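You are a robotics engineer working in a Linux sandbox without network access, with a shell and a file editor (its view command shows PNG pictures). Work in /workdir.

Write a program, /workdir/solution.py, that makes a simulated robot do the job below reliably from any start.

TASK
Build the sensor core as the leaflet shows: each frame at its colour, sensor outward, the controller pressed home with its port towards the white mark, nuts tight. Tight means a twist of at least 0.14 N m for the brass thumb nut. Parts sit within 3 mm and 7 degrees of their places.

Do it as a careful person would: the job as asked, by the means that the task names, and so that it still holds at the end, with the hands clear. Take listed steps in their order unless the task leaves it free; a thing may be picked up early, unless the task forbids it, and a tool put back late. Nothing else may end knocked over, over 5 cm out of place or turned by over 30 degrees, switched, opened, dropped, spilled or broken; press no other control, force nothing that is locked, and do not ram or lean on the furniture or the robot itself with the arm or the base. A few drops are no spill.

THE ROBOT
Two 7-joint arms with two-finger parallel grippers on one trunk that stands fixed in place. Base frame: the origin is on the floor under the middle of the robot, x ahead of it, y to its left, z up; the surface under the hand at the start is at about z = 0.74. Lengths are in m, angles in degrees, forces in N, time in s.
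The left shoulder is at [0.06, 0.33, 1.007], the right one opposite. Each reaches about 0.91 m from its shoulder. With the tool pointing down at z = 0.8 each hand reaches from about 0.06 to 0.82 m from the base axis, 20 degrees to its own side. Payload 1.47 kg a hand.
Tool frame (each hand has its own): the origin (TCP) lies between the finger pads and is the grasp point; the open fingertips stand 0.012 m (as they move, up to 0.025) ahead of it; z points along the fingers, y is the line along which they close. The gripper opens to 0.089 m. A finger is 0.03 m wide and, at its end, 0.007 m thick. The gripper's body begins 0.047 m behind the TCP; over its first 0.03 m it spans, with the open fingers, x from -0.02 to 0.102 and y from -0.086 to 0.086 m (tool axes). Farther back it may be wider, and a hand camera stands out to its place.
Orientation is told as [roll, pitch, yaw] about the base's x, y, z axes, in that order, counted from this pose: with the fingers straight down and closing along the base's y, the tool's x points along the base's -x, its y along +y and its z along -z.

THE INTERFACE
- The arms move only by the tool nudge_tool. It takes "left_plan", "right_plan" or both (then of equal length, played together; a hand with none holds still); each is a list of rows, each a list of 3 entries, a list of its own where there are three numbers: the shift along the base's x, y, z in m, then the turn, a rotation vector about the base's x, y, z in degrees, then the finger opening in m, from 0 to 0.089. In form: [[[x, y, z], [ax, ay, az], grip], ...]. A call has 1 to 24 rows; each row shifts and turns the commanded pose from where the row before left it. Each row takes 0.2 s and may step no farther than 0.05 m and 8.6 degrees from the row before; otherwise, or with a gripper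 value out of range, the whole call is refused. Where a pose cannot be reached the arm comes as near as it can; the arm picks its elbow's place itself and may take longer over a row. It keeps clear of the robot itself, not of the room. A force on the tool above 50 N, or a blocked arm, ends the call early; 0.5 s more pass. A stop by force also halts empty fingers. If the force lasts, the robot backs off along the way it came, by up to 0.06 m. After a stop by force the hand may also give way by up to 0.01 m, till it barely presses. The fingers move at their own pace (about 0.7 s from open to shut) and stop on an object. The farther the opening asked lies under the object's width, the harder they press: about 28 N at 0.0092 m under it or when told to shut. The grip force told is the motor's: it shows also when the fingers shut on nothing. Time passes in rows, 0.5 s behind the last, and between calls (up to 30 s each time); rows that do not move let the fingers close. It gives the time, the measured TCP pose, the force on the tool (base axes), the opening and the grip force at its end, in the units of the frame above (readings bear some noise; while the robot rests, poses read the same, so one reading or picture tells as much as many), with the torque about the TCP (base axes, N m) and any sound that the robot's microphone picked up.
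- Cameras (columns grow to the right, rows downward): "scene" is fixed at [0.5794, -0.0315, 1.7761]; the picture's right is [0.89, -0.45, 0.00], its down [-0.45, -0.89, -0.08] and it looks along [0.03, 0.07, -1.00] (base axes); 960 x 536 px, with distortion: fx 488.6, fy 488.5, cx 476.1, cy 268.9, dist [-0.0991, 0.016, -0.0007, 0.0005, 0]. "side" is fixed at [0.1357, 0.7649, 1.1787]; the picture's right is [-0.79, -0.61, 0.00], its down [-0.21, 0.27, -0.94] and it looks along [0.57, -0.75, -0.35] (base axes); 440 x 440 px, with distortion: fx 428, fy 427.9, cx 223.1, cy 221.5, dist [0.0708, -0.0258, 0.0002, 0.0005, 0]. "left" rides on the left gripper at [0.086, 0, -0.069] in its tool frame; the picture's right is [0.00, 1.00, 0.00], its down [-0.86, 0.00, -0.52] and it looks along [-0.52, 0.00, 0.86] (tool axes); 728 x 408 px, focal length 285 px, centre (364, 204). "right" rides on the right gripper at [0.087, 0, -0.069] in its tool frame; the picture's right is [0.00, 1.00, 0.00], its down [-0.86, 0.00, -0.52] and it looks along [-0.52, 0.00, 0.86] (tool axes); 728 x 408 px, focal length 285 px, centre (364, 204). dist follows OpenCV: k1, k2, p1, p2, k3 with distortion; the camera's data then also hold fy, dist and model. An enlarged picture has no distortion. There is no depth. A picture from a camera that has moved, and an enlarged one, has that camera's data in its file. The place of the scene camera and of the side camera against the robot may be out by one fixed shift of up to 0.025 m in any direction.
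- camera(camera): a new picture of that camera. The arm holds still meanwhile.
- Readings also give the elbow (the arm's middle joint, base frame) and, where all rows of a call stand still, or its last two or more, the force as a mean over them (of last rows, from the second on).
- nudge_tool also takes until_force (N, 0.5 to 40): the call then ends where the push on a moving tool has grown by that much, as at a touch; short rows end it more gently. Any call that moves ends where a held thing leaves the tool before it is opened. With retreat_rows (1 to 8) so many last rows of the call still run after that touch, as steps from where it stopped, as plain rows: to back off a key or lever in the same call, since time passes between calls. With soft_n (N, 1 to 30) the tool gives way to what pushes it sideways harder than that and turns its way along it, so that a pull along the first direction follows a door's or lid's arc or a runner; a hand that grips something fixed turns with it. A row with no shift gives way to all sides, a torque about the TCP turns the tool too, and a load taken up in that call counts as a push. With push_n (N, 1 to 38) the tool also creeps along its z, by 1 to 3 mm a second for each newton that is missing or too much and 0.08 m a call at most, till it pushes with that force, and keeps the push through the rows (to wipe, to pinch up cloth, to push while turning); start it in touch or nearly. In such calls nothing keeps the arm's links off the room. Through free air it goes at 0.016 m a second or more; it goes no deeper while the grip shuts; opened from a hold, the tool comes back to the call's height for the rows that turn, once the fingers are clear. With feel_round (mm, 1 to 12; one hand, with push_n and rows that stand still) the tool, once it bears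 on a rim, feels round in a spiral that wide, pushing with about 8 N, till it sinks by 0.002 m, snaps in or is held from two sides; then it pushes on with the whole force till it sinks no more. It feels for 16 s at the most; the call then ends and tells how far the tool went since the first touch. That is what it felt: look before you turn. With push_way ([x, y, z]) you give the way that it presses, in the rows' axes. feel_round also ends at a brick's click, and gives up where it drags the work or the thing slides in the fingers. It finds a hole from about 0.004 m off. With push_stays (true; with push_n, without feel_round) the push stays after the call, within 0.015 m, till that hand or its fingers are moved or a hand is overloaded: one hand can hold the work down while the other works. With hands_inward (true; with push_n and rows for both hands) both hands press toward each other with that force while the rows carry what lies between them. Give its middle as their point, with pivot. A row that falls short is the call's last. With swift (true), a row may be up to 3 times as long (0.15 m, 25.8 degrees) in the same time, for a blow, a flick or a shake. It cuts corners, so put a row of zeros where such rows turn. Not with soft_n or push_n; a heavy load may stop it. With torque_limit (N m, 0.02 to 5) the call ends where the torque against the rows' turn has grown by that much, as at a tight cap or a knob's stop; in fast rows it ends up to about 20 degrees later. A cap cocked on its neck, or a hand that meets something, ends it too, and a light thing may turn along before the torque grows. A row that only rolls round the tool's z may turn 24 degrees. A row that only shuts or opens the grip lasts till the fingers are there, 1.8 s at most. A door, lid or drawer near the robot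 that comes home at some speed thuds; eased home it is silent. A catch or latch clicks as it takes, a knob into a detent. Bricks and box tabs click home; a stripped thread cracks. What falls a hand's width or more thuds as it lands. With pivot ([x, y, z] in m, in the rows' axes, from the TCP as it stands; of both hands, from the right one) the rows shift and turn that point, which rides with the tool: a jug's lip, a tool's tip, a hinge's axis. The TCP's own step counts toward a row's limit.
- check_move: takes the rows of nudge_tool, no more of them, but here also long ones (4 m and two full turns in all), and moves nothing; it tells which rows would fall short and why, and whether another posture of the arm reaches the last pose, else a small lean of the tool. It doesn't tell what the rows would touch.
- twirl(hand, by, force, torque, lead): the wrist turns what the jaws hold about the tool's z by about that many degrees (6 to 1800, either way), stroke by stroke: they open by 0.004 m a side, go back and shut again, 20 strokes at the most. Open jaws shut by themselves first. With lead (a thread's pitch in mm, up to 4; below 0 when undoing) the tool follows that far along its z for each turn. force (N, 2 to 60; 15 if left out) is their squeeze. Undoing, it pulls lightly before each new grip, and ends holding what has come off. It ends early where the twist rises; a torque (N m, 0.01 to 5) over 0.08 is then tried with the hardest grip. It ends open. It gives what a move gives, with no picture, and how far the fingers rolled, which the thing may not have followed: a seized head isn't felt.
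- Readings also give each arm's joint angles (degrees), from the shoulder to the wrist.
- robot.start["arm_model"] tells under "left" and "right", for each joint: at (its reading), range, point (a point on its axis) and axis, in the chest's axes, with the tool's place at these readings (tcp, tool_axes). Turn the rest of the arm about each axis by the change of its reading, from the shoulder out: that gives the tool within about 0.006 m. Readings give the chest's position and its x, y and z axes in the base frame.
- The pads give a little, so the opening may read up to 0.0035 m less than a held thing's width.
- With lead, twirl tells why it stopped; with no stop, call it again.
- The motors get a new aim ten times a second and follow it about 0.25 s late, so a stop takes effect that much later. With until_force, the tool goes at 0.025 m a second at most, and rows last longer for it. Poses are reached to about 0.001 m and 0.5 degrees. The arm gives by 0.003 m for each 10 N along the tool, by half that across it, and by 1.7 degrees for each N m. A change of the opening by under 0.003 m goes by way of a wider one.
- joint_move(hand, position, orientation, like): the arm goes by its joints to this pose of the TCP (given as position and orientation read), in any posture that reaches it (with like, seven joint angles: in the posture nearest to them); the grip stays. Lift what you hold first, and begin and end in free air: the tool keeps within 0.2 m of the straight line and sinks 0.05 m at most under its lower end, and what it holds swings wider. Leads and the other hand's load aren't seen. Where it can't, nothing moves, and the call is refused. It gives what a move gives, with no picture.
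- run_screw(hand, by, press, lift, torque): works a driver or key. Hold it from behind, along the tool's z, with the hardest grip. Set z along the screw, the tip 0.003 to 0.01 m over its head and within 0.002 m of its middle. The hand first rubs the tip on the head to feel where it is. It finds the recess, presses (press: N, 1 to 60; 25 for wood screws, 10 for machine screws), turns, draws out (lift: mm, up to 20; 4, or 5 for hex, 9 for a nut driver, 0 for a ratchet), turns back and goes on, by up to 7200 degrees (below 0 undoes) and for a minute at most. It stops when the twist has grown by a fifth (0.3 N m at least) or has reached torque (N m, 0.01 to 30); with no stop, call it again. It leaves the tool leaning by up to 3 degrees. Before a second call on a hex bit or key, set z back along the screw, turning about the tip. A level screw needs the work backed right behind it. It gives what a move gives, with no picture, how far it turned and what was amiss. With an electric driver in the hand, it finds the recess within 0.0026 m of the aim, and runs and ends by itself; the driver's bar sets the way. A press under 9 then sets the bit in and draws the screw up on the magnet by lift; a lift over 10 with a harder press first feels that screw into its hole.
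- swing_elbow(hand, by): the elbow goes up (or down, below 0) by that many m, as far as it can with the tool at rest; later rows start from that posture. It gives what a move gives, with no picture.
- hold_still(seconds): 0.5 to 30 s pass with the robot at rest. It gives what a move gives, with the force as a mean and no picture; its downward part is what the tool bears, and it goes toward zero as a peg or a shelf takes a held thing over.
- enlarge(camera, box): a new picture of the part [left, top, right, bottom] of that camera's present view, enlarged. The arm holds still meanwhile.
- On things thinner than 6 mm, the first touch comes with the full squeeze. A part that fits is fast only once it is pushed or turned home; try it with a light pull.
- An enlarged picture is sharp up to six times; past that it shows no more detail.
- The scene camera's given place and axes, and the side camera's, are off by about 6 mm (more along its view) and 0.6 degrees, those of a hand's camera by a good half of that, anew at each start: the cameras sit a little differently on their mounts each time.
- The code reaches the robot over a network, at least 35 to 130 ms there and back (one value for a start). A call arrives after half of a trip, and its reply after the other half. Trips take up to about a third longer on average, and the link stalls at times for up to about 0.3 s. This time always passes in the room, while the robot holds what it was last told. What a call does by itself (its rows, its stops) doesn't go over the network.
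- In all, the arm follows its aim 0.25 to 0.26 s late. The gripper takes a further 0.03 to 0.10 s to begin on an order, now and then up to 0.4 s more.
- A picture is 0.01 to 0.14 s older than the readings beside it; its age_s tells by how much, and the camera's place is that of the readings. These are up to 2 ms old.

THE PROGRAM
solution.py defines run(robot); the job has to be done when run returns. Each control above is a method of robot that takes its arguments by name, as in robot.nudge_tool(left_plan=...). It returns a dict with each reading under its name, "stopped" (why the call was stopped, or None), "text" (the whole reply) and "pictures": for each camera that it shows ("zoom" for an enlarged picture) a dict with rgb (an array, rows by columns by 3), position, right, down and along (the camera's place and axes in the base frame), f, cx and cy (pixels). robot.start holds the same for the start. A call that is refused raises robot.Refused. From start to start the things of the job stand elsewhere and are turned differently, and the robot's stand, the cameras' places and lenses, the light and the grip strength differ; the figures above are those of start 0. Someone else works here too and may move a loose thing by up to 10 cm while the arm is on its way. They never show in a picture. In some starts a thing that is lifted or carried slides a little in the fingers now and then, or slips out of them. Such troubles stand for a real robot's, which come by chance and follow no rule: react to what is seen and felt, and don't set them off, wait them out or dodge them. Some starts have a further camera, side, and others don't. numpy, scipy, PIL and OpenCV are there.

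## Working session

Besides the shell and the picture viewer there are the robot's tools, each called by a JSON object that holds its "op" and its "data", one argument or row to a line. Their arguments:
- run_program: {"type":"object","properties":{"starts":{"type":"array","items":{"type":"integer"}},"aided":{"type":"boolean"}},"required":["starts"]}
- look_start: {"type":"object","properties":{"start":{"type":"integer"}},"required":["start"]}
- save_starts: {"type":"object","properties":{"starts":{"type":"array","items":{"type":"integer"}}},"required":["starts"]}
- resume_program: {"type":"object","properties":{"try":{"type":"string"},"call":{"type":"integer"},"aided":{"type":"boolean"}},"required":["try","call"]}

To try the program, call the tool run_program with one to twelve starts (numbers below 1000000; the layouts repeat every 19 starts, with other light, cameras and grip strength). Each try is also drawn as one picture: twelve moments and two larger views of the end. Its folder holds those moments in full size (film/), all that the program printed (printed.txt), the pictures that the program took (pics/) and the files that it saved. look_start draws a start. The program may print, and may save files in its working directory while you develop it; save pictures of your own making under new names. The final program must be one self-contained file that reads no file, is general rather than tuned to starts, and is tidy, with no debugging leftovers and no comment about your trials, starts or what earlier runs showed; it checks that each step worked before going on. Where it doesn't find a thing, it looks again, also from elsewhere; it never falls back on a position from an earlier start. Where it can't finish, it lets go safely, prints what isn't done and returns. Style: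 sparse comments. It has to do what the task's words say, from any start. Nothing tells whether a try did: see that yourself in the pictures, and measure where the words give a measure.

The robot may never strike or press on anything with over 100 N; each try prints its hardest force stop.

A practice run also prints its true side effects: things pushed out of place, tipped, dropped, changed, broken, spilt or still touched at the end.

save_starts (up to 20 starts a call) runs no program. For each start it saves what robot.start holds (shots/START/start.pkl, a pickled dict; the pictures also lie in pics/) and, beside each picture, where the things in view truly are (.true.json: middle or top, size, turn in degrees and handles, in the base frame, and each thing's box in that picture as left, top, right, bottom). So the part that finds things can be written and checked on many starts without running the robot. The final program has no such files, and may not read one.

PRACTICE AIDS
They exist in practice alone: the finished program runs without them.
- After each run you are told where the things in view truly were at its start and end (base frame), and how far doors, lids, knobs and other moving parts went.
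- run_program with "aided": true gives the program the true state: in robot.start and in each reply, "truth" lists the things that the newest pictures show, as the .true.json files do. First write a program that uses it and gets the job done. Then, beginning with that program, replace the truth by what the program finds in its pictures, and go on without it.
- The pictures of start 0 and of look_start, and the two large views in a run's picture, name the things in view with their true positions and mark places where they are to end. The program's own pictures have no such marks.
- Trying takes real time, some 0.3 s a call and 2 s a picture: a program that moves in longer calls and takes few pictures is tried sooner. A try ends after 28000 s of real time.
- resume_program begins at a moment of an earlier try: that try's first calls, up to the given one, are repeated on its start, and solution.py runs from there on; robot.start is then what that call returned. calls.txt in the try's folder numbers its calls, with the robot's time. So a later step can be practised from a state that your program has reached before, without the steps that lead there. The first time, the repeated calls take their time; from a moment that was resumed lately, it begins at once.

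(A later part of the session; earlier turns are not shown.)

{"op": "run_program", "data": {
  "starts": [0,5,7,11,16,17,18,20,21,22,23,28]
}}

```text
start 0: the program ran to its end; ended at 1452 s after 1057 calls; force stops 0; side effects: none; picture: runs/040_start0/film.png
truly, at the start (base frame, m): core base middle [0.623, 0.12, 0.793], turned -177.0 degrees; yellow sensor frame middle [0.586, 0.371, 0.786], turned 11.0 degrees; red sensor frame middle [0.594, 0.328, 0.786], turned 11.0 degrees; green sensor frame middle [0.603, 0.285, 0.786], turned 11.0 degrees; blue sensor frame middle [0.611, 0.241, 0.786], turned 11.0 degrees; black corner post middle [0.661, -0.103, 0.79], turned -90.0 degrees; black corner post middle [0.661, -0.151, 0.79], turned -90.0 degrees; black corner post middle [0.661, -0.199, 0.79], turned -90.0 degrees; black corner post middle [0.661, -0.247, 0.79], turned -90.0 degrees; orange battery pack middle [0.654, -0.01, 0.748], turned -163.0 degrees; drive motor middle [0.766, 0.435, 0.753], turned 158.0 degrees; green deck board middle [0.772, -0.171, 0.755], turned -90.0 degrees; top frame middle [0.778, 0.292, 0.755], turned 82.0 degrees; brass thumb nut middle [0.422, -0.032, 0.746], turned 149.0 degrees; brass thumb nut middle [0.469, -0.079, 0.746], turned -30.0 degrees; brass thumb nut middle [0.578, -0.23, 0.75], turned 151.0 degrees
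truly, at the end (base frame, m): core base middle [0.51, 0.079, 0.793], turned -177.0 degrees; yellow sensor frame middle [0.462, 0.076, 0.79], turned -87.0 degrees; red sensor frame middle [0.507, 0.129, 0.79], turned -177.0 degrees; green sensor frame middle [0.513, 0.03, 0.79], turned 4.0 degrees; blue sensor frame middle [0.559, 0.082, 0.79], turned 93.0 degrees; black corner post middle [0.466, 0.029, 0.79], turned 88.0 degrees; black corner post middle [0.559, 0.035, 0.79], turned -176.0 degrees; black corner post middle [0.554, 0.129, 0.79], turned 92.0 degrees; black corner post middle [0.46, 0.123, 0.79], turned 9.0 degrees; orange battery pack middle [0.509, 0.097, 0.756], turned -177.0 degrees; drive motor middle [0.511, 0.059, 0.761], turned -3.0 degrees; green deck board middle [0.51, 0.079, 0.785], turned -177.0 degrees; top frame middle [0.51, 0.079, 0.847], turned 93.0 degrees; brass thumb nut middle [0.422, -0.032, 0.746], turned 149.0 degrees; brass thumb nut middle [0.469, -0.079, 0.746], turned -30.0 degrees; brass thumb nut middle [0.578, -0.23, 0.75], turned 150.0 degrees
The sensor core is built.

start 5: the program ran to its end; ended at 2371 s after 1527 calls; force stops 0; side effects: co top is still touched; picture: runs/040_start5/film.png
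truly, at the start (base frame, m): core base middle [0.408, 0.136, 0.793], turned 65.0 degrees; yellow sensor frame middle [0.451, 0.419, 0.786], turned 21.0 degrees; red sensor frame middle [0.466, 0.378, 0.786], turned 21.0 degrees; green sensor frame middle [0.482, 0.337, 0.786], turned 21.0 degrees; blue sensor frame middle [0.497, 0.296, 0.786], turned 21.0 degrees; black corner post middle [0.527, -0.068, 0.79], turned -96.0 degrees; black corner post middle [0.522, -0.116, 0.79], turned -96.0 degrees; black corner post middle [0.517, -0.164, 0.79], turned -96.0 degrees; black corner post middle [0.511, -0.211, 0.79], turned -96.0 degrees; orange battery pack middle [0.698, -0.026, 0.748], turned 131.0 degrees; drive motor middle [0.737, 0.21, 0.753], turned 159.0 degrees; green deck board middle [0.681, -0.143, 0.755], turned -115.0 degrees; top frame middle [0.669, 0.361, 0.755], turned 7.0 degrees; brass thumb nut middle [0.707, 0.149, 0.746], turned -18.0 degrees; brass thumb nut middle [0.539, 0.002, 0.746], turned -46.0 degrees; brass thumb nut middle [0.462, -0.084, 0.754], turned -53.0 degrees
truly, at the end (base frame, m): core base middle [0.409, 0.142, 0.793], turned 36.0 degrees; yellow sensor frame middle [0.449, 0.172, 0.79], turned 126.0 degrees; red sensor frame middle [0.437, 0.101, 0.79], turned 36.0 degrees; green sensor frame middle [0.38, 0.182, 0.79], turned -144.0 degrees; blue sensor frame middle [0.369, 0.113, 0.79], turned 125.0 degrees; black corner post middle [0.42, 0.208, 0.79], turned 36.0 degrees; black corner post middle [0.344, 0.152, 0.79], turned 130.0 degrees; black corner post middle [0.398, 0.076, 0.79], turned -144.0 degrees; black corner post middle [0.475, 0.132, 0.79], turned -145.0 degrees; orange battery pack middle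 [0.42, 0.126, 0.756], turned 35.0 degrees; drive motor middle [0.398, 0.157, 0.761], turned 36.0 degrees; green deck board middle [0.409, 0.142, 0.785], turned 36.0 degrees; top frame middle [0.133, 0.484, 0.728], turned -16.0 degrees; brass thumb nut middle [0.707, 0.149, 0.746], turned -18.0 degrees; brass thumb nut middle [0.539, 0.002, 0.746], turned -46.0 degrees; brass thumb nut middle [0.461, -0.085, 0.754], turned -53.0 degrees
GAVE UP top frame out of real time
Stopped: out of real time.
Not done: top frame.

start 7: the program ran to its end; ended at 1308 s after 1000 calls; force stops 0; side effects: none; picture: runs/040_start7/film.png
truly, at the start (base frame, m): core base middle [0.686, 0.015, 0.793], turned -106.0 degrees; yellow sensor frame middle [0.554, 0.268, 0.786], turned 2.0 degrees; red sensor frame middle [0.555, 0.224, 0.786], turned 2.0 degrees; green sensor frame middle [0.556, 0.18, 0.786], turned 2.0 degrees; blue sensor frame middle [0.558, 0.136, 0.786], turned 2.0 degrees; black corner post middle [0.661, -0.203, 0.79], turned -90.0 degrees; black corner post middle [0.661, -0.251, 0.79], turned -90.0 degrees; black corner post middle [0.661, -0.299, 0.79], turned -90.0 degrees; black corner post middle [0.661, -0.347, 0.79], turned -90.0 degrees; orange battery pack middle [0.596, -0.46, 0.748], turned -93.0 degrees; drive motor middle [0.757, -0.17, 0.753], turned 83.0 degrees; green deck board middle [0.817, -0.283, 0.755], turned -68.0 degrees; top frame middle [0.735, 0.246, 0.755], turned -115.0 degrees; brass thumb nut middle [0.565, -0.114, 0.746], turned 7.0 degrees; brass thumb nut middle [0.479, -0.125, 0.746], turned 173.0 degrees; brass thumb nut middle [0.589, -0.258, 0.754], turned -109.0 degrees
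truly, at the end (base frame, m): core base middle [0.569, 0.0, 0.793], turned -106.0 degrees; yellow sensor frame middle [0.555, -0.047, 0.79], turned -16.0 degrees; red sensor frame middle [0.522, 0.015, 0.79], turned -105.0 degrees; green sensor frame middle [0.615, -0.013, 0.79], turned 74.0 degrees; blue sensor frame middle [0.582, 0.048, 0.79], turned 164.0 degrees; black corner post middle [0.601, -0.058, 0.79], turned -104.0 degrees; black corner post middle [0.627, 0.032, 0.79], turned -110.0 degrees; black corner post middle [0.537, 0.059, 0.79], turned -106.0 degrees; black corner post middle [0.511, -0.032, 0.79], turned -112.0 degrees; orange battery pack middle [0.55, 0.006, 0.756], turned -106.0 degrees; drive motor middle [0.588, -0.005, 0.761], turned 74.0 degrees; green deck board middle [0.569, 0.0, 0.785], turned -106.0 degrees; top frame middle [0.569, 0.0, 0.847], turned -106.0 degrees; brass thumb nut middle [0.565, -0.114, 0.746], turned 7.0 degrees; brass thumb nut middle [0.479, -0.125, 0.746], turned 173.0 degrees; brass thumb nut middle [0.588, -0.257, 0.754], turned -109.0 degrees
The sensor core is built.

start 11: the program ran to its end; ended at 1127 s after 922 calls; force stops 0; side effects: none; picture: runs/040_start11/film.png
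truly, at the start (base frame, m): core base middle [0.424, 0.057, 0.793], turned -80.0 degrees; yellow sensor frame middle [0.521, 0.362, 0.786], turned -11.0 degrees; red sensor frame middle [0.513, 0.318, 0.786], turned -11.0 degrees; green sensor frame middle [0.504, 0.275, 0.786], turned -11.0 degrees; blue sensor frame middle [0.496, 0.232, 0.786], turned -11.0 degrees; black corner post middle [0.534, -0.149, 0.79], turned -111.0 degrees; black corner post middle [0.517, -0.194, 0.79], turned -111.0 degrees; black corner post middle [0.5, -0.238, 0.79], turned -111.0 degrees; black corner post middle [0.483, -0.283, 0.79], turned -111.0 degrees; orange battery pack middle [0.742, -0.209, 0.748], turned -101.0 degrees; drive motor middle [0.604, -0.026, 0.753], turned -169.0 degrees; green deck board middle [0.616, -0.24, 0.755], turned -109.0 degrees; top frame middle [0.694, 0.213, 0.755], turned 100.0 degrees; brass thumb nut middle [0.595, -0.122, 0.746], turned 178.0 degrees; brass thumb nut middle [0.471, -0.157, 0.754], turned -7.0 degrees; brass thumb nut middle [0.452, -0.22, 0.754], turned -111.0 degrees
truly, at the end (base frame, m): core base middle [0.424, 0.058, 0.793], turned -80.0 degrees; yellow sensor frame middle [0.433, 0.009, 0.79], turned 11.0 degrees; red sensor frame middle [0.376, 0.05, 0.79], turned -79.0 degrees; green sensor frame middle [0.473, 0.068, 0.79], turned 100.0 degrees; blue sensor frame middle [0.415, 0.106, 0.79], turned -170.0 degrees; black corner post middle [0.479, 0.02, 0.79], turned -169.0 degrees; black corner post middle [0.462, 0.113, 0.79], turned -169.0 degrees; black corner post middle [0.369, 0.096, 0.79], turned -171.0 degrees; black corner post middle [0.387, 0.004, 0.79], turned 95.0 degrees; orange battery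 pack middle [0.406, 0.055, 0.756], turned -79.0 degrees; drive motor middle [0.443, 0.062, 0.761], turned -80.0 degrees; green deck board middle [0.424, 0.058, 0.785], turned -80.0 degrees; top frame middle [0.425, 0.058, 0.847], turned -170.0 degrees; brass thumb nut middle [0.595, -0.122, 0.746], turned 178.0 degrees; brass thumb nut middle [0.471, -0.157, 0.754], turned -7.0 degrees; brass thumb nut middle [0.451, -0.22, 0.754], turned -111.0 degrees
The sensor core is built.

start 16: the program ran to its end; ended at 1244 s after 943 calls; force stops 0; side effects: none; picture: runs/040_start16/film.png
truly, at the start (base frame, m): core base middle [0.499, -0.086, 0.793], turned 43.0 degrees; yellow sensor frame middle [0.46, 0.21, 0.786], turned 31.0 degrees; red sensor frame middle [0.483, 0.172, 0.786], turned 31.0 degrees; green sensor frame middle [0.506, 0.135, 0.786], turned 31.0 degrees; blue sensor frame middle [0.529, 0.097, 0.786], turned 31.0 degrees; black corner post middle [0.487, -0.254, 0.79], turned -90.0 degrees; black corner post middle [0.488, -0.302, 0.79], turned -90.0 degrees; black corner post middle [0.488, -0.35, 0.79], turned -90.0 degrees; black corner post middle [0.489, -0.398, 0.79], turned -90.0 degrees; orange battery pack middle [0.637, -0.012, 0.748], turned 172.0 degrees; drive motor middle [0.678, -0.163, 0.753], turned 142.0 degrees; green deck board middle [0.685, -0.309, 0.755], turned -96.0 degrees; top frame middle [0.693, 0.239, 0.755], turned 177.0 degrees; brass thumb nut middle [0.58, -0.287, 0.746], turned -108.0 degrees; brass thumb nut middle [0.436, -0.303, 0.754], turned -90.0 degrees; brass thumb nut middle [0.591, -0.337, 0.746], turned 36.0 degrees
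truly, at the end (base frame, m): core base middle [0.499, -0.086, 0.793], turned 43.0 degrees; yellow sensor frame middle [0.534, -0.052, 0.79], turned 133.0 degrees; red sensor frame middle [0.532, -0.122, 0.79], turned 43.0 degrees; green sensor frame middle [0.465, -0.051, 0.79], turned -137.0 degrees; blue sensor frame middle [0.463, -0.12, 0.79], turned -47.0 degrees; black corner post middle [0.501, -0.02, 0.79], turned 43.0 degrees; black corner post middle [0.432, -0.084, 0.79], turned -47.0 degrees; black corner post middle [0.496, -0.153, 0.79], turned -46.0 degrees; black corner post middle [0.565, -0.088, 0.79], turned -136.0 degrees; orange battery pack middle [0.512, -0.1, 0.756], turned 43.0 degrees; drive motor middle [0.486, -0.072, 0.761], turned 43.0 degrees; green deck board middle [0.498, -0.086, 0.785], turned 43.0 degrees; top frame middle [0.499, -0.086, 0.847], turned 133.0 degrees; brass thumb nut middle [0.58, -0.287, 0.746], turned -108.0 degrees; brass thumb nut middle [0.435, -0.303, 0.754], turned -90.0 degrees; brass thumb nut middle [0.591, -0.337, 0.746], turned 36.0 degrees
The sensor core is built.

start 17: the program ran to its end; ended at 1915 s after 1324 calls; force stops 0; side effects: none; picture: runs/040_start17/film.png
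truly, at the start (base frame, m): core base middle [0.511, 0.117, 0.793], turned -147.0 degrees; yellow sensor frame middle [0.535, 0.368, 0.786], turned 0.0 degrees; red sensor frame middle [0.535, 0.324, 0.786], turned 0.0 degrees; green sensor frame middle [0.535, 0.28, 0.786], turned 0.0 degrees; blue sensor frame middle [0.535, 0.236, 0.786], turned 0.0 degrees; black corner post middle [0.57, -0.089, 0.79], turned -92.0 degrees; black corner post middle [0.569, -0.137, 0.79], turned -92.0 degrees; black corner post middle [0.567, -0.185, 0.79], turned -92.0 degrees; black corner post middle [0.566, -0.233, 0.79], turned -92.0 degrees; orange battery pack middle [0.708, -0.058, 0.748], turned 90.0 degrees; drive motor middle [0.462, 0.431, 0.753], turned -114.0 degrees; green deck board middle [0.682, -0.166, 0.755], turned -116.0 degrees; top frame middle [0.664, 0.359, 0.755], turned -86.0 degrees; brass thumb nut middle [0.538, 0.0, 0.746], turned 62.0 degrees; brass thumb nut middle [0.379, -0.044, 0.746], turned -124.0 degrees; brass thumb nut middle [0.387, -0.147, 0.746], turned -129.0 degrees
truly, at the end (base frame, m): core base middle [0.469, 0.09, 0.793], turned -147.0 degrees; yellow sensor frame middle [0.427, 0.062, 0.79], turned -57.0 degrees; red sensor frame middle [0.443, 0.132, 0.79], turned -147.0 degrees; green sensor frame middle [0.495, 0.048, 0.79], turned 33.0 degrees; blue sensor frame middle [0.51, 0.117, 0.79], turned 123.0 degrees; black corner post middle [0.454, 0.024, 0.79], turned -147.0 degrees; black corner post middle [0.534, 0.075, 0.79], turned -148.0 degrees; black corner post middle [0.483, 0.155, 0.79], turned -57.0 degrees; black corner post middle [0.404, 0.104, 0.79], turned -150.0 degrees; orange battery pack middle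 [0.459, 0.106, 0.756], turned -148.0 degrees; drive motor middle [0.479, 0.074, 0.761], turned -148.0 degrees; green deck board middle [0.468, 0.09, 0.785], turned -147.0 degrees; top frame middle [0.468, 0.089, 0.847], turned 123.0 degrees; brass thumb nut middle [0.538, 0.0, 0.746], turned 62.0 degrees; brass thumb nut middle [0.379, -0.044, 0.746], turned -124.0 degrees; brass thumb nut middle [0.387, -0.147, 0.746], turned -129.0 degrees
The sensor core is built.

start 18: the program ran to its end; ended at 1390 s after 1087 calls; force stops 0; side effects: none; picture: runs/040_start18/film.png
truly, at the start (base frame, m): core base middle [0.496, 0.027, 0.793], turned -55.0 degrees; yellow sensor frame middle [0.465, 0.351, 0.786], turned 3.0 degrees; red sensor frame middle [0.467, 0.307, 0.786], turned 3.0 degrees; green sensor frame middle [0.469, 0.263, 0.786], turned 3.0 degrees; blue sensor frame middle [0.472, 0.219, 0.786], turned 3.0 degrees; black corner post middle [0.56, -0.124, 0.79], turned -89.0 degrees; black corner post middle [0.561, -0.172, 0.79], turned -89.0 degrees; black corner post middle [0.562, -0.22, 0.79], turned -89.0 degrees; black corner post middle [0.564, -0.268, 0.79], turned -89.0 degrees; orange battery pack middle [0.707, -0.053, 0.748], turned -32.0 degrees; drive motor middle [0.573, 0.172, 0.753], turned -153.0 degrees; green deck board middle [0.714, -0.242, 0.755], turned -91.0 degrees; top frame middle [0.64, 0.317, 0.755], turned -70.0 degrees; brass thumb nut middle [0.488, -0.122, 0.754], turned -175.0 degrees; brass thumb nut middle [0.314, -0.069, 0.746], turned 133.0 degrees; brass thumb nut middle [0.324, -0.217, 0.746], turned 90.0 degrees
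truly, at the end (base frame, m): core base middle [0.497, 0.028, 0.793], turned -55.0 degrees; yellow sensor frame middle [0.525, -0.012, 0.79], turned 34.0 degrees; red sensor frame middle [0.456, 0.0, 0.79], turned -56.0 degrees; green sensor frame middle [0.538, 0.056, 0.79], turned 125.0 degrees; blue sensor frame middle [0.469, 0.069, 0.79], turned -146.0 degrees; black corner post middle [0.562, 0.016, 0.79], turned 34.0 degrees; black corner post middle [0.509, 0.094, 0.79], turned 35.0 degrees; black corner post middle [0.431, 0.04, 0.79], turned 35.0 degrees; black corner post middle [0.485, -0.037, 0.79], turned -50.0 degrees; orange battery pack middle [0.482, 0.017, 0.756], turned -55.0 degrees; drive motor middle [0.512, 0.038, 0.761], turned -55.0 degrees; green deck board middle [0.497, 0.028, 0.785], turned -55.0 degrees; top frame middle [0.497, 0.029, 0.847], turned 125.0 degrees; brass thumb nut middle [0.488, -0.122, 0.754], turned -175.0 degrees; brass thumb nut middle [0.314, -0.069, 0.746], turned 133.0 degrees; brass thumb nut middle [0.324, -0.217, 0.746], turned 90.0 degrees
The sensor core is built.

start 20: the program ran to its end; ended at 1711 s after 1257 calls; force stops 0; side effects: none; picture: runs/040_start20/film.png
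truly, at the start (base frame, m): core base middle [0.59, -0.11, 0.793], turned -79.0 degrees; yellow sensor frame middle [0.422, 0.211, 0.786], turned 26.0 degrees; red sensor frame middle [0.442, 0.172, 0.786], turned 26.0 degrees; green sensor frame middle [0.461, 0.132, 0.786], turned 26.0 degrees; blue sensor frame middle [0.481, 0.093, 0.786], turned 26.0 degrees; black corner post middle [0.46, -0.167, 0.79], turned -98.0 degrees; black corner post middle [0.453, -0.215, 0.79], turned -98.0 degrees; black corner post middle [0.447, -0.262, 0.79], turned -98.0 degrees; black corner post middle [0.44, -0.31, 0.79], turned -98.0 degrees; orange battery pack middle [0.422, -0.02, 0.748], turned 81.0 degrees; drive motor middle [0.618, 0.012, 0.753], turned -180.0 degrees; green deck board middle [0.704, -0.345, 0.755], turned -94.0 degrees; top frame middle [0.62, 0.199, 0.755], turned 85.0 degrees; brass thumb nut middle [0.408, -0.16, 0.754], turned -98.0 degrees; brass thumb nut middle [0.611, -0.218, 0.746], turned -55.0 degrees; brass thumb nut middle [0.395, -0.255, 0.754], turned -98.0 degrees
truly, at the end (base frame, m): core base middle [0.529, -0.059, 0.793], turned -125.0 degrees; yellow sensor frame middle [0.501, -0.101, 0.79], turned -35.0 degrees; red sensor frame middle [0.488, -0.032, 0.79], turned -125.0 degrees; green sensor frame middle [0.57, -0.087, 0.79], turned 55.0 degrees; blue sensor frame middle [0.557, -0.019, 0.79], turned 145.0 degrees; black corner post middle [0.541, -0.125, 0.79], turned 57.0 degrees; black corner post middle [0.517, 0.006, 0.79], turned -122.0 degrees; black corner post middle [0.594, -0.048, 0.79], turned 57.0 degrees; black corner post middle [0.463, -0.072, 0.79], turned -126.0 degrees; orange battery pack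 middle [0.514, -0.049, 0.756], turned -125.0 degrees; drive motor middle [0.545, -0.07, 0.761], turned -125.0 degrees; green deck board middle [0.529, -0.06, 0.785], turned -124.0 degrees; top frame middle [0.529, -0.06, 0.847], turned 55.0 degrees; brass thumb nut middle [0.408, -0.16, 0.754], turned -98.0 degrees; brass thumb nut middle [0.611, -0.218, 0.746], turned -55.0 degrees; brass thumb nut middle [0.395, -0.255, 0.754], turned -98.0 degrees
Going back: the post is not in its place.
Going back: the post is not in its place.
Going back: the post is not in its place.
The sensor core is built.

start 21: the program ran to its end; ended at 1607 s after 1204 calls; force stops 0; side effects: none; picture: runs/040_start21/film.png
truly, at the start (base frame, m): core base middle [0.541, 0.1, 0.793], turned -38.0 degrees; yellow sensor frame middle [0.496, 0.357, 0.786], turned -1.0 degrees; red sensor frame middle [0.495, 0.313, 0.786], turned -1.0 degrees; green sensor frame middle [0.494, 0.269, 0.786], turned -1.0 degrees; blue sensor frame middle [0.493, 0.225, 0.786], turned -1.0 degrees; black corner post middle [0.61, -0.098, 0.79], turned -89.0 degrees; black corner post middle [0.611, -0.146, 0.79], turned -89.0 degrees; black corner post middle [0.612, -0.194, 0.79], turned -89.0 degrees; black corner post middle [0.613, -0.242, 0.79], turned -89.0 degrees; orange battery pack middle [0.736, 0.08, 0.748], turned -20.0 degrees; drive motor middle [0.708, -0.085, 0.753], turned -171.0 degrees; green deck board middle [0.739, -0.168, 0.755], turned -62.0 degrees; top frame middle [0.732, 0.359, 0.755], turned 79.0 degrees; brass thumb nut middle [0.473, -0.061, 0.746], turned 61.0 degrees; brass thumb nut middle [0.512, -0.176, 0.746], turned -66.0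 degrees; brass thumb nut middle [0.493, -0.241, 0.746], turned -93.0 degrees
truly, at the end (base frame, m): core base middle [0.53, 0.071, 0.793], turned -53.0 degrees; yellow sensor frame middle [0.56, 0.03, 0.79], turned 37.0 degrees; red sensor frame middle [0.491, 0.041, 0.79], turned -53.0 degrees; green sensor frame middle [0.569, 0.101, 0.79], turned 126.0 degrees; blue sensor frame middle [0.501, 0.11, 0.79], turned -143.0 degrees; black corner post middle [0.596, 0.061, 0.79], turned -141.0 degrees; black corner post middle [0.54, 0.137, 0.79], turned -143.0 degrees; black corner post middle [0.464, 0.08, 0.79], turned -144.0 degrees; black corner post middle [0.521, 0.005, 0.79], turned -146.0 degrees; orange battery pack middle [0.515, 0.059, 0.756], turned -53.0 degrees; drive motor middle [0.545, 0.082, 0.761], turned 127.0 degrees; green deck board middle [0.53, 0.071, 0.785], turned -53.0 degrees; top frame middle [0.53, 0.07, 0.847], turned 127.0 degrees; brass thumb nut middle [0.473, -0.061, 0.746], turned 61.0 degrees; brass thumb nut middle [0.512, -0.176, 0.746], turned -66.0 degrees; brass thumb nut middle [0.493, -0.241, 0.746], turned -93.0 degrees
The sensor core is built.

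start 22: the program ran to its end; ended at 1617 s after 1254 calls; force stops 0; side effects: none; picture: runs/040_start22/film.png
truly, at the start (base frame, m): core base middle [0.423, 0.124, 0.793], turned -79.0 degrees; yellow sensor frame middle [0.512, 0.404, 0.786], turned -2.0 degrees; red sensor frame middle [0.51, 0.36, 0.786], turned -2.0 degrees; green sensor frame middle [0.508, 0.316, 0.786], turned -2.0 degrees; blue sensor frame middle [0.506, 0.272, 0.786], turned -2.0 degrees; black corner post middle [0.581, -0.089, 0.79], turned -93.0 degrees; black corner post middle [0.578, -0.136, 0.79], turned -93.0 degrees; black corner post middle [0.576, -0.184, 0.79], turned -93.0 degrees; black corner post middle [0.574, -0.232, 0.79], turned -93.0 degrees; orange battery pack middle [0.481, -0.004, 0.748], turned -117.0 degrees; drive motor middle [0.557, 0.072, 0.753], turned -57.0 degrees; green deck board middle [0.732, -0.13, 0.755], turned -86.0 degrees; top frame middle [0.64, 0.347, 0.755], turned -91.0 degrees; brass thumb nut middle [0.421, -0.112, 0.746], turned -81.0 degrees; brass thumb nut middle [0.357, -0.077, 0.746], turned 173.0 degrees; brass thumb nut middle [0.416, -0.328, 0.746], turned -73.0 degrees
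truly, at the end (base frame, m): core base middle [0.423, 0.124, 0.793], turned -79.0 degrees; yellow sensor frame middle [0.433, 0.076, 0.79], turned 11.0 degrees; red sensor frame middle [0.376, 0.114, 0.79], turned -79.0 degrees; green sensor frame middle [0.472, 0.133, 0.79], turned 101.0 degrees; blue sensor frame middle [0.414, 0.173, 0.79], turned -169.0 degrees; black corner post middle [0.478, 0.087, 0.79], turned 11.0 degrees; black corner post middle [0.46, 0.18, 0.79], turned -79.0 degrees; black corner post middle [0.368, 0.161, 0.79], turned -75.0 degrees; black corner post middle [0.386, 0.069, 0.79], turned -81.0 degrees; orange battery pack middle [0.405, 0.12, 0.756], turned -79.0 degrees; drive motor middle [0.442, 0.127, 0.761], turned 101.0 degrees; green deck board middle [0.423, 0.124, 0.785], turned -79.0 degrees; top frame middle [0.424, 0.124, 0.847], turned -169.0 degrees; brass thumb nut middle [0.421, -0.112, 0.746], turned -81.0 degrees; brass thumb nut middle [0.357, -0.077, 0.746], turned 173.0 degrees; brass thumb nut middle [0.416, -0.328, 0.746], turned -73.0 degrees
The sensor core is built.

start 23: the program ran to its end; ended at 1142 s after 879 calls; force stops 0; side effects: none; picture: runs/040_start23/film.png
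truly, at the start (base frame, m): core base middle [0.484, 0.067, 0.793], turned -154.0 degrees; yellow sensor frame middle [0.585, 0.352, 0.786], turned -28.0 degrees; red sensor frame middle [0.565, 0.313, 0.786], turned -28.0 degrees; green sensor frame middle [0.544, 0.274, 0.786], turned -28.0 degrees; blue sensor frame middle [0.523, 0.235, 0.786], turned -28.0 degrees; black corner post middle [0.619, -0.077, 0.79], turned -89.0 degrees; black corner post middle [0.621, -0.125, 0.79], turned -89.0 degrees; black corner post middle [0.622, -0.173, 0.79], turned -89.0 degrees; black corner post middle [0.623, -0.221, 0.79], turned -89.0 degrees; orange battery pack middle [0.697, -0.28, 0.748], turned -177.0 degrees; drive motor middle [0.695, 0.213, 0.753], turned 177.0 degrees; green deck board middle [0.756, -0.1, 0.755], turned -62.0 degrees; top frame middle [0.724, 0.31, 0.755], turned -96.0 degrees; brass thumb nut middle [0.413, -0.105, 0.746], turned -119.0 degrees; brass thumb nut middle [0.471, -0.196, 0.746], turned -129.0 degrees; brass thumb nut middle [0.539, -0.184, 0.75], turned 34.0 degrees
truly, at the end (base frame, m): core base middle [0.484, 0.067, 0.793], turned -154.0 degrees; yellow sensor frame middle [0.44, 0.045, 0.79], turned -63.0 degrees; red sensor frame middle [0.463, 0.111, 0.79], turned -154.0 degrees; green sensor frame middle [0.506, 0.023, 0.79], turned 26.0 degrees; blue sensor frame middle [0.529, 0.089, 0.79], turned 116.0 degrees; black corner post middle [0.463, 0.004, 0.79], turned -156.0 degrees; black corner post middle [0.548, 0.046, 0.79], turned -153.0 degrees; black corner post middle [0.506, 0.13, 0.79], turned -151.0 degrees; black corner post middle [0.422, 0.089, 0.79], turned -156.0 degrees; orange battery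 pack middle [0.476, 0.084, 0.756], turned -153.0 degrees; drive motor middle [0.494, 0.049, 0.761], turned 26.0 degrees; green deck board middle [0.485, 0.067, 0.785], turned -154.0 degrees; top frame middle [0.484, 0.067, 0.847], turned -64.0 degrees; brass thumb nut middle [0.413, -0.105, 0.746], turned -119.0 degrees; brass thumb nut middle [0.471, -0.196, 0.746], turned -129.0 degrees; brass thumb nut middle [0.539, -0.184, 0.75], turned 33.0 degrees
The sensor core is built.

start 28: the program ran to its end; ended at 1167 s after 885 calls; force stops 0; side effects: none; picture: runs/040_start28/film.png
truly, at the start (base frame, m): core base middle [0.568, 0.082, 0.793], turned 17.0 degrees; yellow sensor frame middle [0.595, 0.348, 0.786], turned -16.0 degrees; red sensor frame middle [0.583, 0.306, 0.786], turned -16.0 degrees; green sensor frame middle [0.57, 0.264, 0.786], turned -16.0 degrees; blue sensor frame middle [0.558, 0.222, 0.786], turned -16.0 degrees; black corner post middle [0.629, -0.147, 0.79], turned -87.0 degrees; black corner post middle [0.632, -0.195, 0.79], turned -87.0 degrees; black corner post middle [0.635, -0.243, 0.79], turned -87.0 degrees; black corner post middle [0.638, -0.291, 0.79], turned -87.0 degrees; orange battery pack middle [0.767, 0.164, 0.748], turned -41.0 degrees; drive motor middle [0.578, 0.471, 0.753], turned 88.0 degrees; green deck board middle [0.716, -0.146, 0.755], turned -86.0 degrees; top frame middle [0.743, 0.345, 0.755], turned 14.0 degrees; brass thumb nut middle [0.683, -0.011, 0.746], turned -148.0 degrees; brass thumb nut middle [0.589, -0.128, 0.754], turned 121.0 degrees; brass thumb nut middle [0.394, -0.136, 0.746], turned 176.0 degrees
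truly, at the end (base frame, m): core base middle [0.538, 0.05, 0.793], turned 17.0 degrees; yellow sensor frame middle [0.586, 0.065, 0.79], turned 107.0 degrees; red sensor frame middle [0.553, 0.002, 0.79], turned 17.0 degrees; green sensor frame middle [0.524, 0.097, 0.79], turned -164.0 degrees; blue sensor frame middle [0.491, 0.035, 0.79], turned -73.0 degrees; black corner post middle [0.57, 0.109, 0.79], turned -163.0 degrees; black corner post middle [0.48, 0.082, 0.79], turned -164.0 degrees; black corner post middle [0.507, -0.009, 0.79], turned 17.0 degrees; black corner post middle [0.597, 0.019, 0.79], turned -164.0 degrees; orange battery pack middle [0.544, 0.031, 0.756], turned 17.0 degrees; drive motor middle [0.533, 0.068, 0.761], turned -159.0 degrees; green deck board middle [0.539, 0.049, 0.785], turned 17.0 degrees; top frame middle [0.538, 0.049, 0.847], turned 107.0 degrees; brass thumb nut middle [0.683, -0.011, 0.746], turned -148.0 degrees; brass thumb nut middle [0.588, -0.128, 0.754], turned 121.0 degrees; brass thumb nut middle [0.394, -0.136, 0.746], turned 176.0 degrees
The sensor core is built.
```

```bash
cd /workdir && ls && wc -l src/*.py && cat mk && ./lg 040_start5 | awk '/==== step top/{f=1} f' | head -120
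```

```text
__pycache__
audit.pkl
cal0.py
calL3.pkl
calR3.pkl
calx.pkl
dbg.py
dev.py
e1.py
e19.py
e20.py
e21.py
e22.py
e23.py
e24.py
e25.py
e26.py
e27.py
e28.py
e29.py
e30.py
e31.py
e32.py
e33.py
ed.py
fake.py
final_027.py
ims.py
lg
lib0.py
lint.py
mc.py
meas.py
mk
mkx
mont.py
motors.pkl
mounts3.pkl
ortho.py
p.txt
parts3.pkl
pics
poses50.pkl
pz.py
pz2.py
r3.pkl
replay.py
rnd.py
runs
s1.py
s2.py
s3.py
s4.py
s5.py
s6.py
s7.py
s8.py
s9.py
sbase.py
sc.py
sensors.pkl
shots
slips.py
solution.py
src
src_018
src_019
src_021
src_021pre
src_023
src_025
src_026
src_027
src_033
src_v1
st.py
start0
t1.py
t10.py
t11.py
t12.py
t13.py
t14.py
t15.py
t16.py
t17.py
t18.py
t19.py
t2.py
t20.py
t21.py
t22.py
t23.py
t24.py
t25.py
t26.py
t27.py
t28.py
t29.py
t3.py
t30.py
t31.py
t32.py
t33.py
t34.py
t35.py
t36.py
t37.py
t38.py
t39.py
t4.py
t40.py
t41.py
t42.py
t43.py
t44.py
t45.py
t46.py
t47.py
t48.py
t49.py
t5.py
t50.py
t51.py
t52.py
t53.py
t54.py
t55.py
t56.py
t57.py
t58.py
t59.py
t6.py
t60.py
t61.py
t62.py
t63.py
t7.py
t8.py
t9.py
truth.py
v
worlds.pkl
worlds.py
x1.py
x2.py
x3.py
x4.py
x5.py
   261 src/a_geom.py
   232 src/b_models.py
   304 src/c_vision.py
   253 src/d_arm.py
   304 src/e_kinds.py
   426 src/f_bench.py
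   390 src/g_hands.py
   415 src/h_build.py
  2585 total
#!/bin/bash
# ./mk: development build; ./mk final: the clean program
cd /workdir
if [ "$1" = final ]; then cat src/[a-y]_*.py | grep -v '#dbg' > solution.py
else cat src/[a-y]_*.py dbg.py $1 > solution.py; fi
python3 -m py_compile solution.py && python3 lint.py
1489 #1128 [real 930 cpu 82] ==== step top frame
1507 #1145 noticed <top frame (490.4,-96.0,769.1|83.3 t180.0) s0.41>
1511 #1148   snap k130_wide
1521 #1151 located <top frame (481.3,-176.8,751.3|174.5 t175.6) s0.00> 0.07 from [<top frame (474.4,-166.2,769.1|173.3 t180.0) s0.27>] was <top frame (490.4,-96.0,769.1|83.3 t180.0) s0.41>
1521 #1151   snap k131_close
1525 #1154 located <top frame (502.0,-101.7,731.8|83.1 t169.1) s0.00> 0.17 from [<top frame (492.8,-85.5,769.1|83.4 t180.0) s0.26> <top frame (492.8,-85.5,769.1|83.4 t180.0) s0.26> <top frame (492.7,-85.5,769.1|83.3 t180.0) s0.26>] was <top frame (490.4,-96.0,769.1|83.3 t180.0) s0.41>
1525 #1154   snap k132_close
1544 #1164 noticed <top frame (476.4,335.8,769.1|21.0 t180.0) s0.44>
1551 #1167   snap k133_wide
1560 #1170 located <top frame (480.0,338.8,767.8|20.9 t175.2) s0.25> 0.07 from [<top frame (478.0,334.5,769.1|20.6 t180.0) s0.26>] was <top frame (476.4,335.8,769.1|21.0 t180.0) s0.44>
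1560 #1170   snap k134_close
1587 #1184 noticed <top frame (669.4,361.8,740.0|97.3) s0.75>
1594 #1187   snap k135_wide
1597 #1190 located <top frame (669.2,361.4,740.0|97.4 t0.4) s0.76> 0.84 from [<top frame (669.1,361.4,740.0|97.3) s0.76>] was <top frame (669.4,361.8,740.0|97.3) s0.75>
1597 #1190   snap k136_close
1597 #1190 grasp left 331 65 w22 (665.8,364.0,777.4|142.4 t135.0)
1608 #1194 before pick 0.732 [0.11 0.34 0.00]
1608 #1194   snap k137_pick
1617 #1199 at grasp [-0.00 0.00 -0.00] [0.30 0.15 0.08] [0.40 -0.20 -0.30]
1618 #1200 gripped 21.6 [0.30 0.00 0.20]
1620 #1201 lifted 21.6 [0.00 -0.50 -1.2]
1622 #1203 SOUND heard: thud [stopped text time chest position chest axes heard pictures]
1626 #1205 DROPPED [1 0.0386] 0.0002
1626 #1205 FLIP trouble the top frame slipped out of the fingers
1633 #1214 trace [641.0 334.0 750.0] 0.295
1638 #1217   snap k139_wide
1645 #1220 located <top frame (638.3,329.0,740.5|96.8 t0.3) s0.70> 0.86 from [<top frame (638.5,329.3,740.0|96.8) s0.72> <top frame (635.2,325.5,764.0|-83.6 t25.0) s0.46> <top frame (637.3,316.9,764.0|7.2 t25.0) s0.42>] was <top frame (641.0,334.0,750.0|0.0) s1.00>
1645 #1220   snap k140_close
1645 #1220 grasp left 331 65 w22 (635.6,325.8,777.9|-128.2 t135.0)
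1658 #1224 before pick 0.772 [-1.0 -0.50 -0.00]
1658 #1224   snap k141_pick
1666 #1228 at grasp [0.00 0.00 -0.00] [-0.03 0.29 -0.08] [-0.40 0.30 -0.70]
1667 #1229 gripped 22 [0.10 -0.30 0.60]
1669 #1230 lifted 22 [-0.30 -0.30 -0.70]
1673 #1233 DROPPED [0.512 0] 0
1673 #1233 FLIP trouble the top frame slipped out of the fingers
1679 #1243 trace [640.0 334.0 750.0] 0.298
1683 #1246   snap k143_wide
1691 #1249 located <top frame (637.3,329.2,740.6|96.5 t0.4) s0.69> 0.83 from [<top frame (637.6,329.7,740.0|96.5) s0.75> <top frame (634.4,325.6,764.0|-83.8 t25.0) s0.45> <top frame (636.6,317.3,764.0|7.1 t25.0) s0.41>] was <top frame (640.0,334.0,750.0|0.0) s1.00>
1691 #1249   snap k144_close
1691 #1249 grasp left 334 65 w22 (636.8,333.5,777.9|96.5 t135.0)
1705 #1254 before pick 0.727 [0.34 1.2 -0.00]
1705 #1254   snap k145_pick
1712 #1257 at grasp [-0.00 -0.00 -0.00] [0.08 0.22 0.03] [0.10 -0.10 0.50]
1714 #1258 gripped 22 [0.20 1.00 0.60]
1715 #1259 lifted 22 [-1.00 -0.30 -0.90]
1733 #1265 stop left stopped in row 12 (left hand): the force on the tool changed by as much as was asked; the commanded pose now lies on the row's line, as far along as the tool got [0.10 0.50 0.70]
1733 #1265 laid [0.00 0.00 -0.00] [0.20 0.08 -0.31] [0.10 0.50 0.70]
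1744 #1272   snap k146_wide
1760 #1276 located <top frame (681.1,31.5,770.4|14.6 t179.7) s0.78> 0.68 from [<top frame (681.3,31.5,769.1|14.8 t180.0) s0.78> <top frame (681.3,31.5,769.1|104.7 t180.0) s0.78> <top frame (681.5,31.4,771.0|103.5 t150.0) s0.54>] was <top frame (680.5,-13.4,793.9|92.4 t115.0) s0.69>
1760 #1276   snap k147_close
1760 #1276 FLIPPED <top frame (681.2,31.6,770.4|14.6 t180.0) s0.78>
1767 #1279   snap k148_wide
1774 #1282 located <top frame (681.3,32.0,770.8|14.6 t179.6) s0.81> 0.73 from [<top frame (681.5,32.3,770.4|14.6 t180.0) s0.84>] was <top frame (681.2,31.6,770.4|14.6 t180.0) s0.78>
1774 #1282   snap k149_close
1774 #1282   off [272.2 -110.2 -90.0] 180 -21
1774 #1282 grasp left 392 125 w8.8 (655.1,74.0,784.1|-165.4 t135.0)
1796 #1286 before pick 0.539 [-1.1 -0.04 -0.00]
1796 #1286   snap k150_pick
1806 #1294 at grasp [-0.00 -0.00 0.00] [-0.09 0.08 -0.13] [0.70 0.10 0.30]
1808 #1295 gripped 8.6 [0.00 0.60 0.50]
1809 #1296 lifted 8.6 [-0.40 0.50 -0.50]
1828 #1304 stop left stopped in row 12 (left hand): the force on the tool changed by as much as was asked; the commanded pose now lies on the row's line, as far along as the tool got [-0.10 0.20 1.2]
1828 #1304 laid [-0.00 -0.00 -0.00] [0.30 0.04 -0.02] [-0.10 0.20 1.2]
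1835 #1310 SOUND heard: thud [stopped text time chest position chest axes heard pictures]
1838 #1312   snap k151_wide
1853 #1316 located <top frame (814.6,-16.8,785.3|-90.4 t50.3) s0.32> 0.25 from [<top frame (773.3,-10.9,783.6|71.8 t50.0) s0.56> <top frame (816.8,-16.2,783.6|-88.4 t50.0) s0.37> <top frame (805.7,-22.1,793.5|-111.6 t70.0) s0.36>] was <top frame (680.2,13.8,792.3|-87.9 t64.6) s0.81>
1853 #1316   snap k152_close
1868 #1320 located <top frame (745.9,38.8,783.9|93.7 t51.5) s0.33> 0.43 from [<top frame (763.2,121.8,783.6|110.3 t50.0) s0.48> <top frame (794.5,119.5,793.5|-160.6 t70.0) s0.43>] was <top frame (680.2,13.8,792.3|-87.9 t64.6) s0.81>
1868 #1320   snap k153_close
1882 #1324 located <top frame (808.1,-4.0,783.9|-100.4 t65.8) s0.00> 0.25 from [<top frame (819.3,-13.2,764.0|-82.0 t25.0) s0.34> <top frame (818.1,-19.9,740.0|98.4) s0.25>] was <top frame (680.2,13.8,792.3|-87.9 t64.6) s0.81>
1882 #1324   snap k154_close
1890 #1331 trace [593.0 -38.0 750.0] 0.372
1895 #1334   snap k156_wide
1903 #1337 located <top frame (583.1,-40.2,770.3|109.5 t179.7) s0.74> 0.62 from [<top frame (583.6,-40.5,769.1|19.7 t180.0) s0.75> <top frame (583.6,-40.6,769.1|109.8 t180.0) s0.75> <top frame (582.4,-39.0,771.0|15.7 t150.0) s0.49>] was <top frame (593.0,-38.0,750.0|0.0) s0.81>
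1903 #1337   snap k157_close
1903 #1337   off [174.0 -182.4 -90.5] 180 -16.1
1903 #1337 grasp left 393 125 w8.8 (622.5,-10.4,783.6|109.5 t135.0)
1942 #1342 before pick 0.679 [0.50 1.0 -0.00]
1942 #1342   snap k158_pick
1948 #1344 at grasp [-0.00 0.00 -0.00] [0.02 -0.07 -0.01] [0.10 -0.20 -0.10]
1949 #1345 gripped 8.9 [0.10 -0.20 -0.30]
1951 #1346 lifted 8.9 [-0.40 -0.20 -0.30]
1970 #1353 stop left stopped in row 12 (left hand): the force on the tool changed by as much as was asked; the commanded pose now lies on the row's line, as far along as the tool got [0.20 -0.60 -0.20]
1970 #1353 laid [-0.00 0.00 -0.00] [0.20 0.01 0.08] [0.20 -0.60 -0.20]
1975 #1357 SOUND heard: thud [stopped text time chest position chest axes heard pictures]
1982 #1360   snap k159_wide
1995 #1363 located <top frame (778.6,52.4,744.7|76.7 t51.0) s0.00> 0.39 from [<top frame (745.8,-6.5,783.6|90.1 t50.0) s0.55> <top frame (773.5,-10.8,783.6|114.7 t50.0) s0.33> <top frame (796.0,-1.2,793.5|-75.9 t70.0) s0.26>] was <top frame (680.2,12.4,792.1|91.9 t64.8) s0.74>
1995 #1363   snap k160_close
2000 #1366 located <top frame (801.6,1.5,788.5|-105.8 t82.1) s0.00> 0.2 from [<top frame (801.9,-30.0,793.5|143.5 t70.0) s0.39> <top frame (816.7,-8.5,764.0|-97.2 t25.0) s0.36> <top frame (804.8,5.3,793.5|-72.3 t70.0) s0.35>] was <top frame (680.2,12.4,792.1|91.9 t64.8) s0.74>
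2000 #1366   snap k161_close
2015 #1370 located <top frame (777.0,-2.3,754.1|-61.7 t125.0) s0.00> 0.32 from [<top frame (757.2,28.0,771.0|-65.8 t150.0) s0.39> <top frame (757.4,26.9,771.0|-65.1 t150.0) s0.38>] was <top frame (680.2,12.4,792.1|91.9 t64.8) s0.74>
2015 #1370   snap k162_close
2024 #1377 trace [170.0 472.0 750.0] 0.146
2028 #1380   snap k164_wide
2035 #1383 located <top frame (136.7,484.1,743.4|72.5 t179.8) s0.00> 0.78 from [<top frame (161.8,466.2,769.1|72.6 t180.0) s0.54> <top frame (162.0,466.1,769.1|72.6 t180.0) s0.53>] was <top frame (170.0,472.0,750.0|0.0) s0.74>
2035 #1383   snap k165_close
2038 #1386 located <top frame (186.6,385.5,734.2|-71.2 t61.7) s0.00> 0.34 from [<top frame (209.0,421.2,793.5|-90.2 t70.0) s0.33> <top frame (210.6,410.4,783.6|-101.9 t50.0) s0.27>] was <top frame (170.0,472.0,750.0|0.0) s0.74>
2038 #1386   snap k166_close
2043 #1389 located <top frame (150.1,586.1,797.5|7.0 t152.3) s0.40> 0.21 from [<top frame (108.6,556.3,771.0|29.4 t150.0) s0.30> <top frame (108.6,556.3,771.0|29.3 t150.0) s0.30>] was <top frame (170.0,472.0,750.0|0.0) s0.74>
2043 #1389   snap k167_close
2043 #1389 trace [466.0 -87.0 750.0] 0.00716
2043 #1389 trace [233.0 589.0 750.0] 0.00524
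2043 #1389 trace [170.0 339.0 750.0] 0.00495
2052 #1393   snap k168_wide
2065 #1396 located <top frame (744.1,-5.5,785.2|90.6 t49.9) s0.21> 0.2 from [<top frame (746.0,-6.2,783.6|89.8 t50.0) s0.53> <top frame (771.0,-9.0,783.6|108.9 t50.0) s0.40>] was <top frame (680.2,12.4,792.1|91.9 t64.8) s0.74>
2065 #1396   snap k169_close
2079 #1400 located <top frame (782.2,15.0,749.0|-100.8 t121.7) s0.00> 0.26 from [<top frame (758.4,29.1,771.0|-66.7 t150.0) s0.39>] was <top frame (680.2,12.4,792.1|91.9 t64.8) s0.74>
2079 #1400   snap k170_close
2094 #1404 located <top frame (805.8,-0.9,779.2|-98.2 t67.8) s0.00> 0.18 from [<top frame (801.6,-29.8,793.5|142.9 t70.0) s0.38> <top frame (815.9,-8.0,764.0|-97.3 t25.0) s0.35> <top frame (804.9,7.0,793.5|-70.1 t70.0) s0.32>] was <top frame (680.2,12.4,792.1|91.9 t64.8) s0.74>
2094 #1404   snap k171_close
2124 #1424 noticed <top frame (483.2,316.8,769.1|20.7 t180.0) s0.42>
2130 #1427   snap k173_wide
2234 #1469 TROUBLE the top frame is nowhere to be seen
2249 #1481 noticed <top frame (489.9,-96.2,769.1|83.4 t180.0) s0.41>
2255 #1484   snap k175_wide
2274 #1488 located <top frame (448.2,34.0,794.2|-132.1 t49.3) s0.23> 0.18 from [<top frame (440.5,34.5,783.6|-133.0 t50.0) s0.37> <top frame (456.8,29.9,783.6|-108.2 t50.0) s0.26>] was <top frame (489.9,-96.2,769.1|83.4 t180.0) s0.41>
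2274 #1488   snap k176_close
2290 #1492 located <top frame (501.1,-97.6,767.6|83.2 t177.4) s0.23> 0.05 from [<top frame (503.0,-98.2,769.1|83.6 t180.0) s0.25>] was <top frame (489.9,-96.2,769.1|83.4 t180.0) s0.41>
2290 #1492   snap k177_close
```

```bash
cd /workdir && ./lg 040_start20 | grep -n -i "going back" ; ./lg 040_start20 | wc -l
```

```text
476
```

```bash
cd /workdir && cat runs/040_start20/printed.txt | head -30; ./lg 040_start20 | grep -n -E "====|DROPPED|TROUBLE|BACK|back" | head -80
```

```text
Going back: the post is not in its place.
Going back: the post is not in its place.
Going back: the post is not in its place.
The sensor core is built.
26:75 #48 TROUBLE the base slipped out of the fingers
39:144 #92 [real 104 cpu 14] ==== step battery
57:212 #142 [real 144 cpu 15] ==== step motor
69:255 #169 DROPPED [1 0.0211] 0
70:255 #169 TROUBLE the motor slipped out of the fingers
82:297 #197 DROPPED [1 0.031] 0
83:297 #197 TROUBLE the motor slipped out of the fingers
102:369 #247 [real 253 cpu 33] ==== step deck
113:406 #274 DROPPED [0.437 0] 0.0001
114:406 #274 TROUBLE the deck slipped out of the fingers
133:468 #326 [real 312 cpu 37] ==== step controller
144:511 #353 DROPPED [0.926 0] 0
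145:511 #353 TROUBLE the controller slipped out of the fingers
170:612 #430 [real 393 cpu 41] ==== step post
188:684 #484 [real 437 cpu 42] ==== step post
206:752 #540 [real 479 cpu 44] ==== step post
217:790 #568 DROPPED [hover 0] 0.0002
218:790 #568 TROUBLE the post slipped out of the fingers
230:828 #598 DROPPED [1 0.0127] 0
231:828 #598 TROUBLE the post slipped out of the fingers
258:922 #670 [real 586 cpu 51] ==== step post
285:1005 #736 [real 637 cpu 56] ==== step post
313:1094 #801 [real 700 cpu 65] ==== step post
354:1258 #897 [real 822 cpu 100] ==== step post
365:1293 #925 DROPPED [0.487 0] 0
366:1293 #925 TROUBLE the post slipped out of the fingers
387:1358 #983 [real 876 cpu 102] ==== step blue frame
405:1434 #1042 [real 915 cpu 104] ==== step green frame
423:1504 #1098 [real 952 cpu 106] ==== step red frame
441:1572 #1151 [real 987 cpu 108] ==== step yellow frame
459:1633 #1201 [real 1020 cpu 110] ==== step top frame
```

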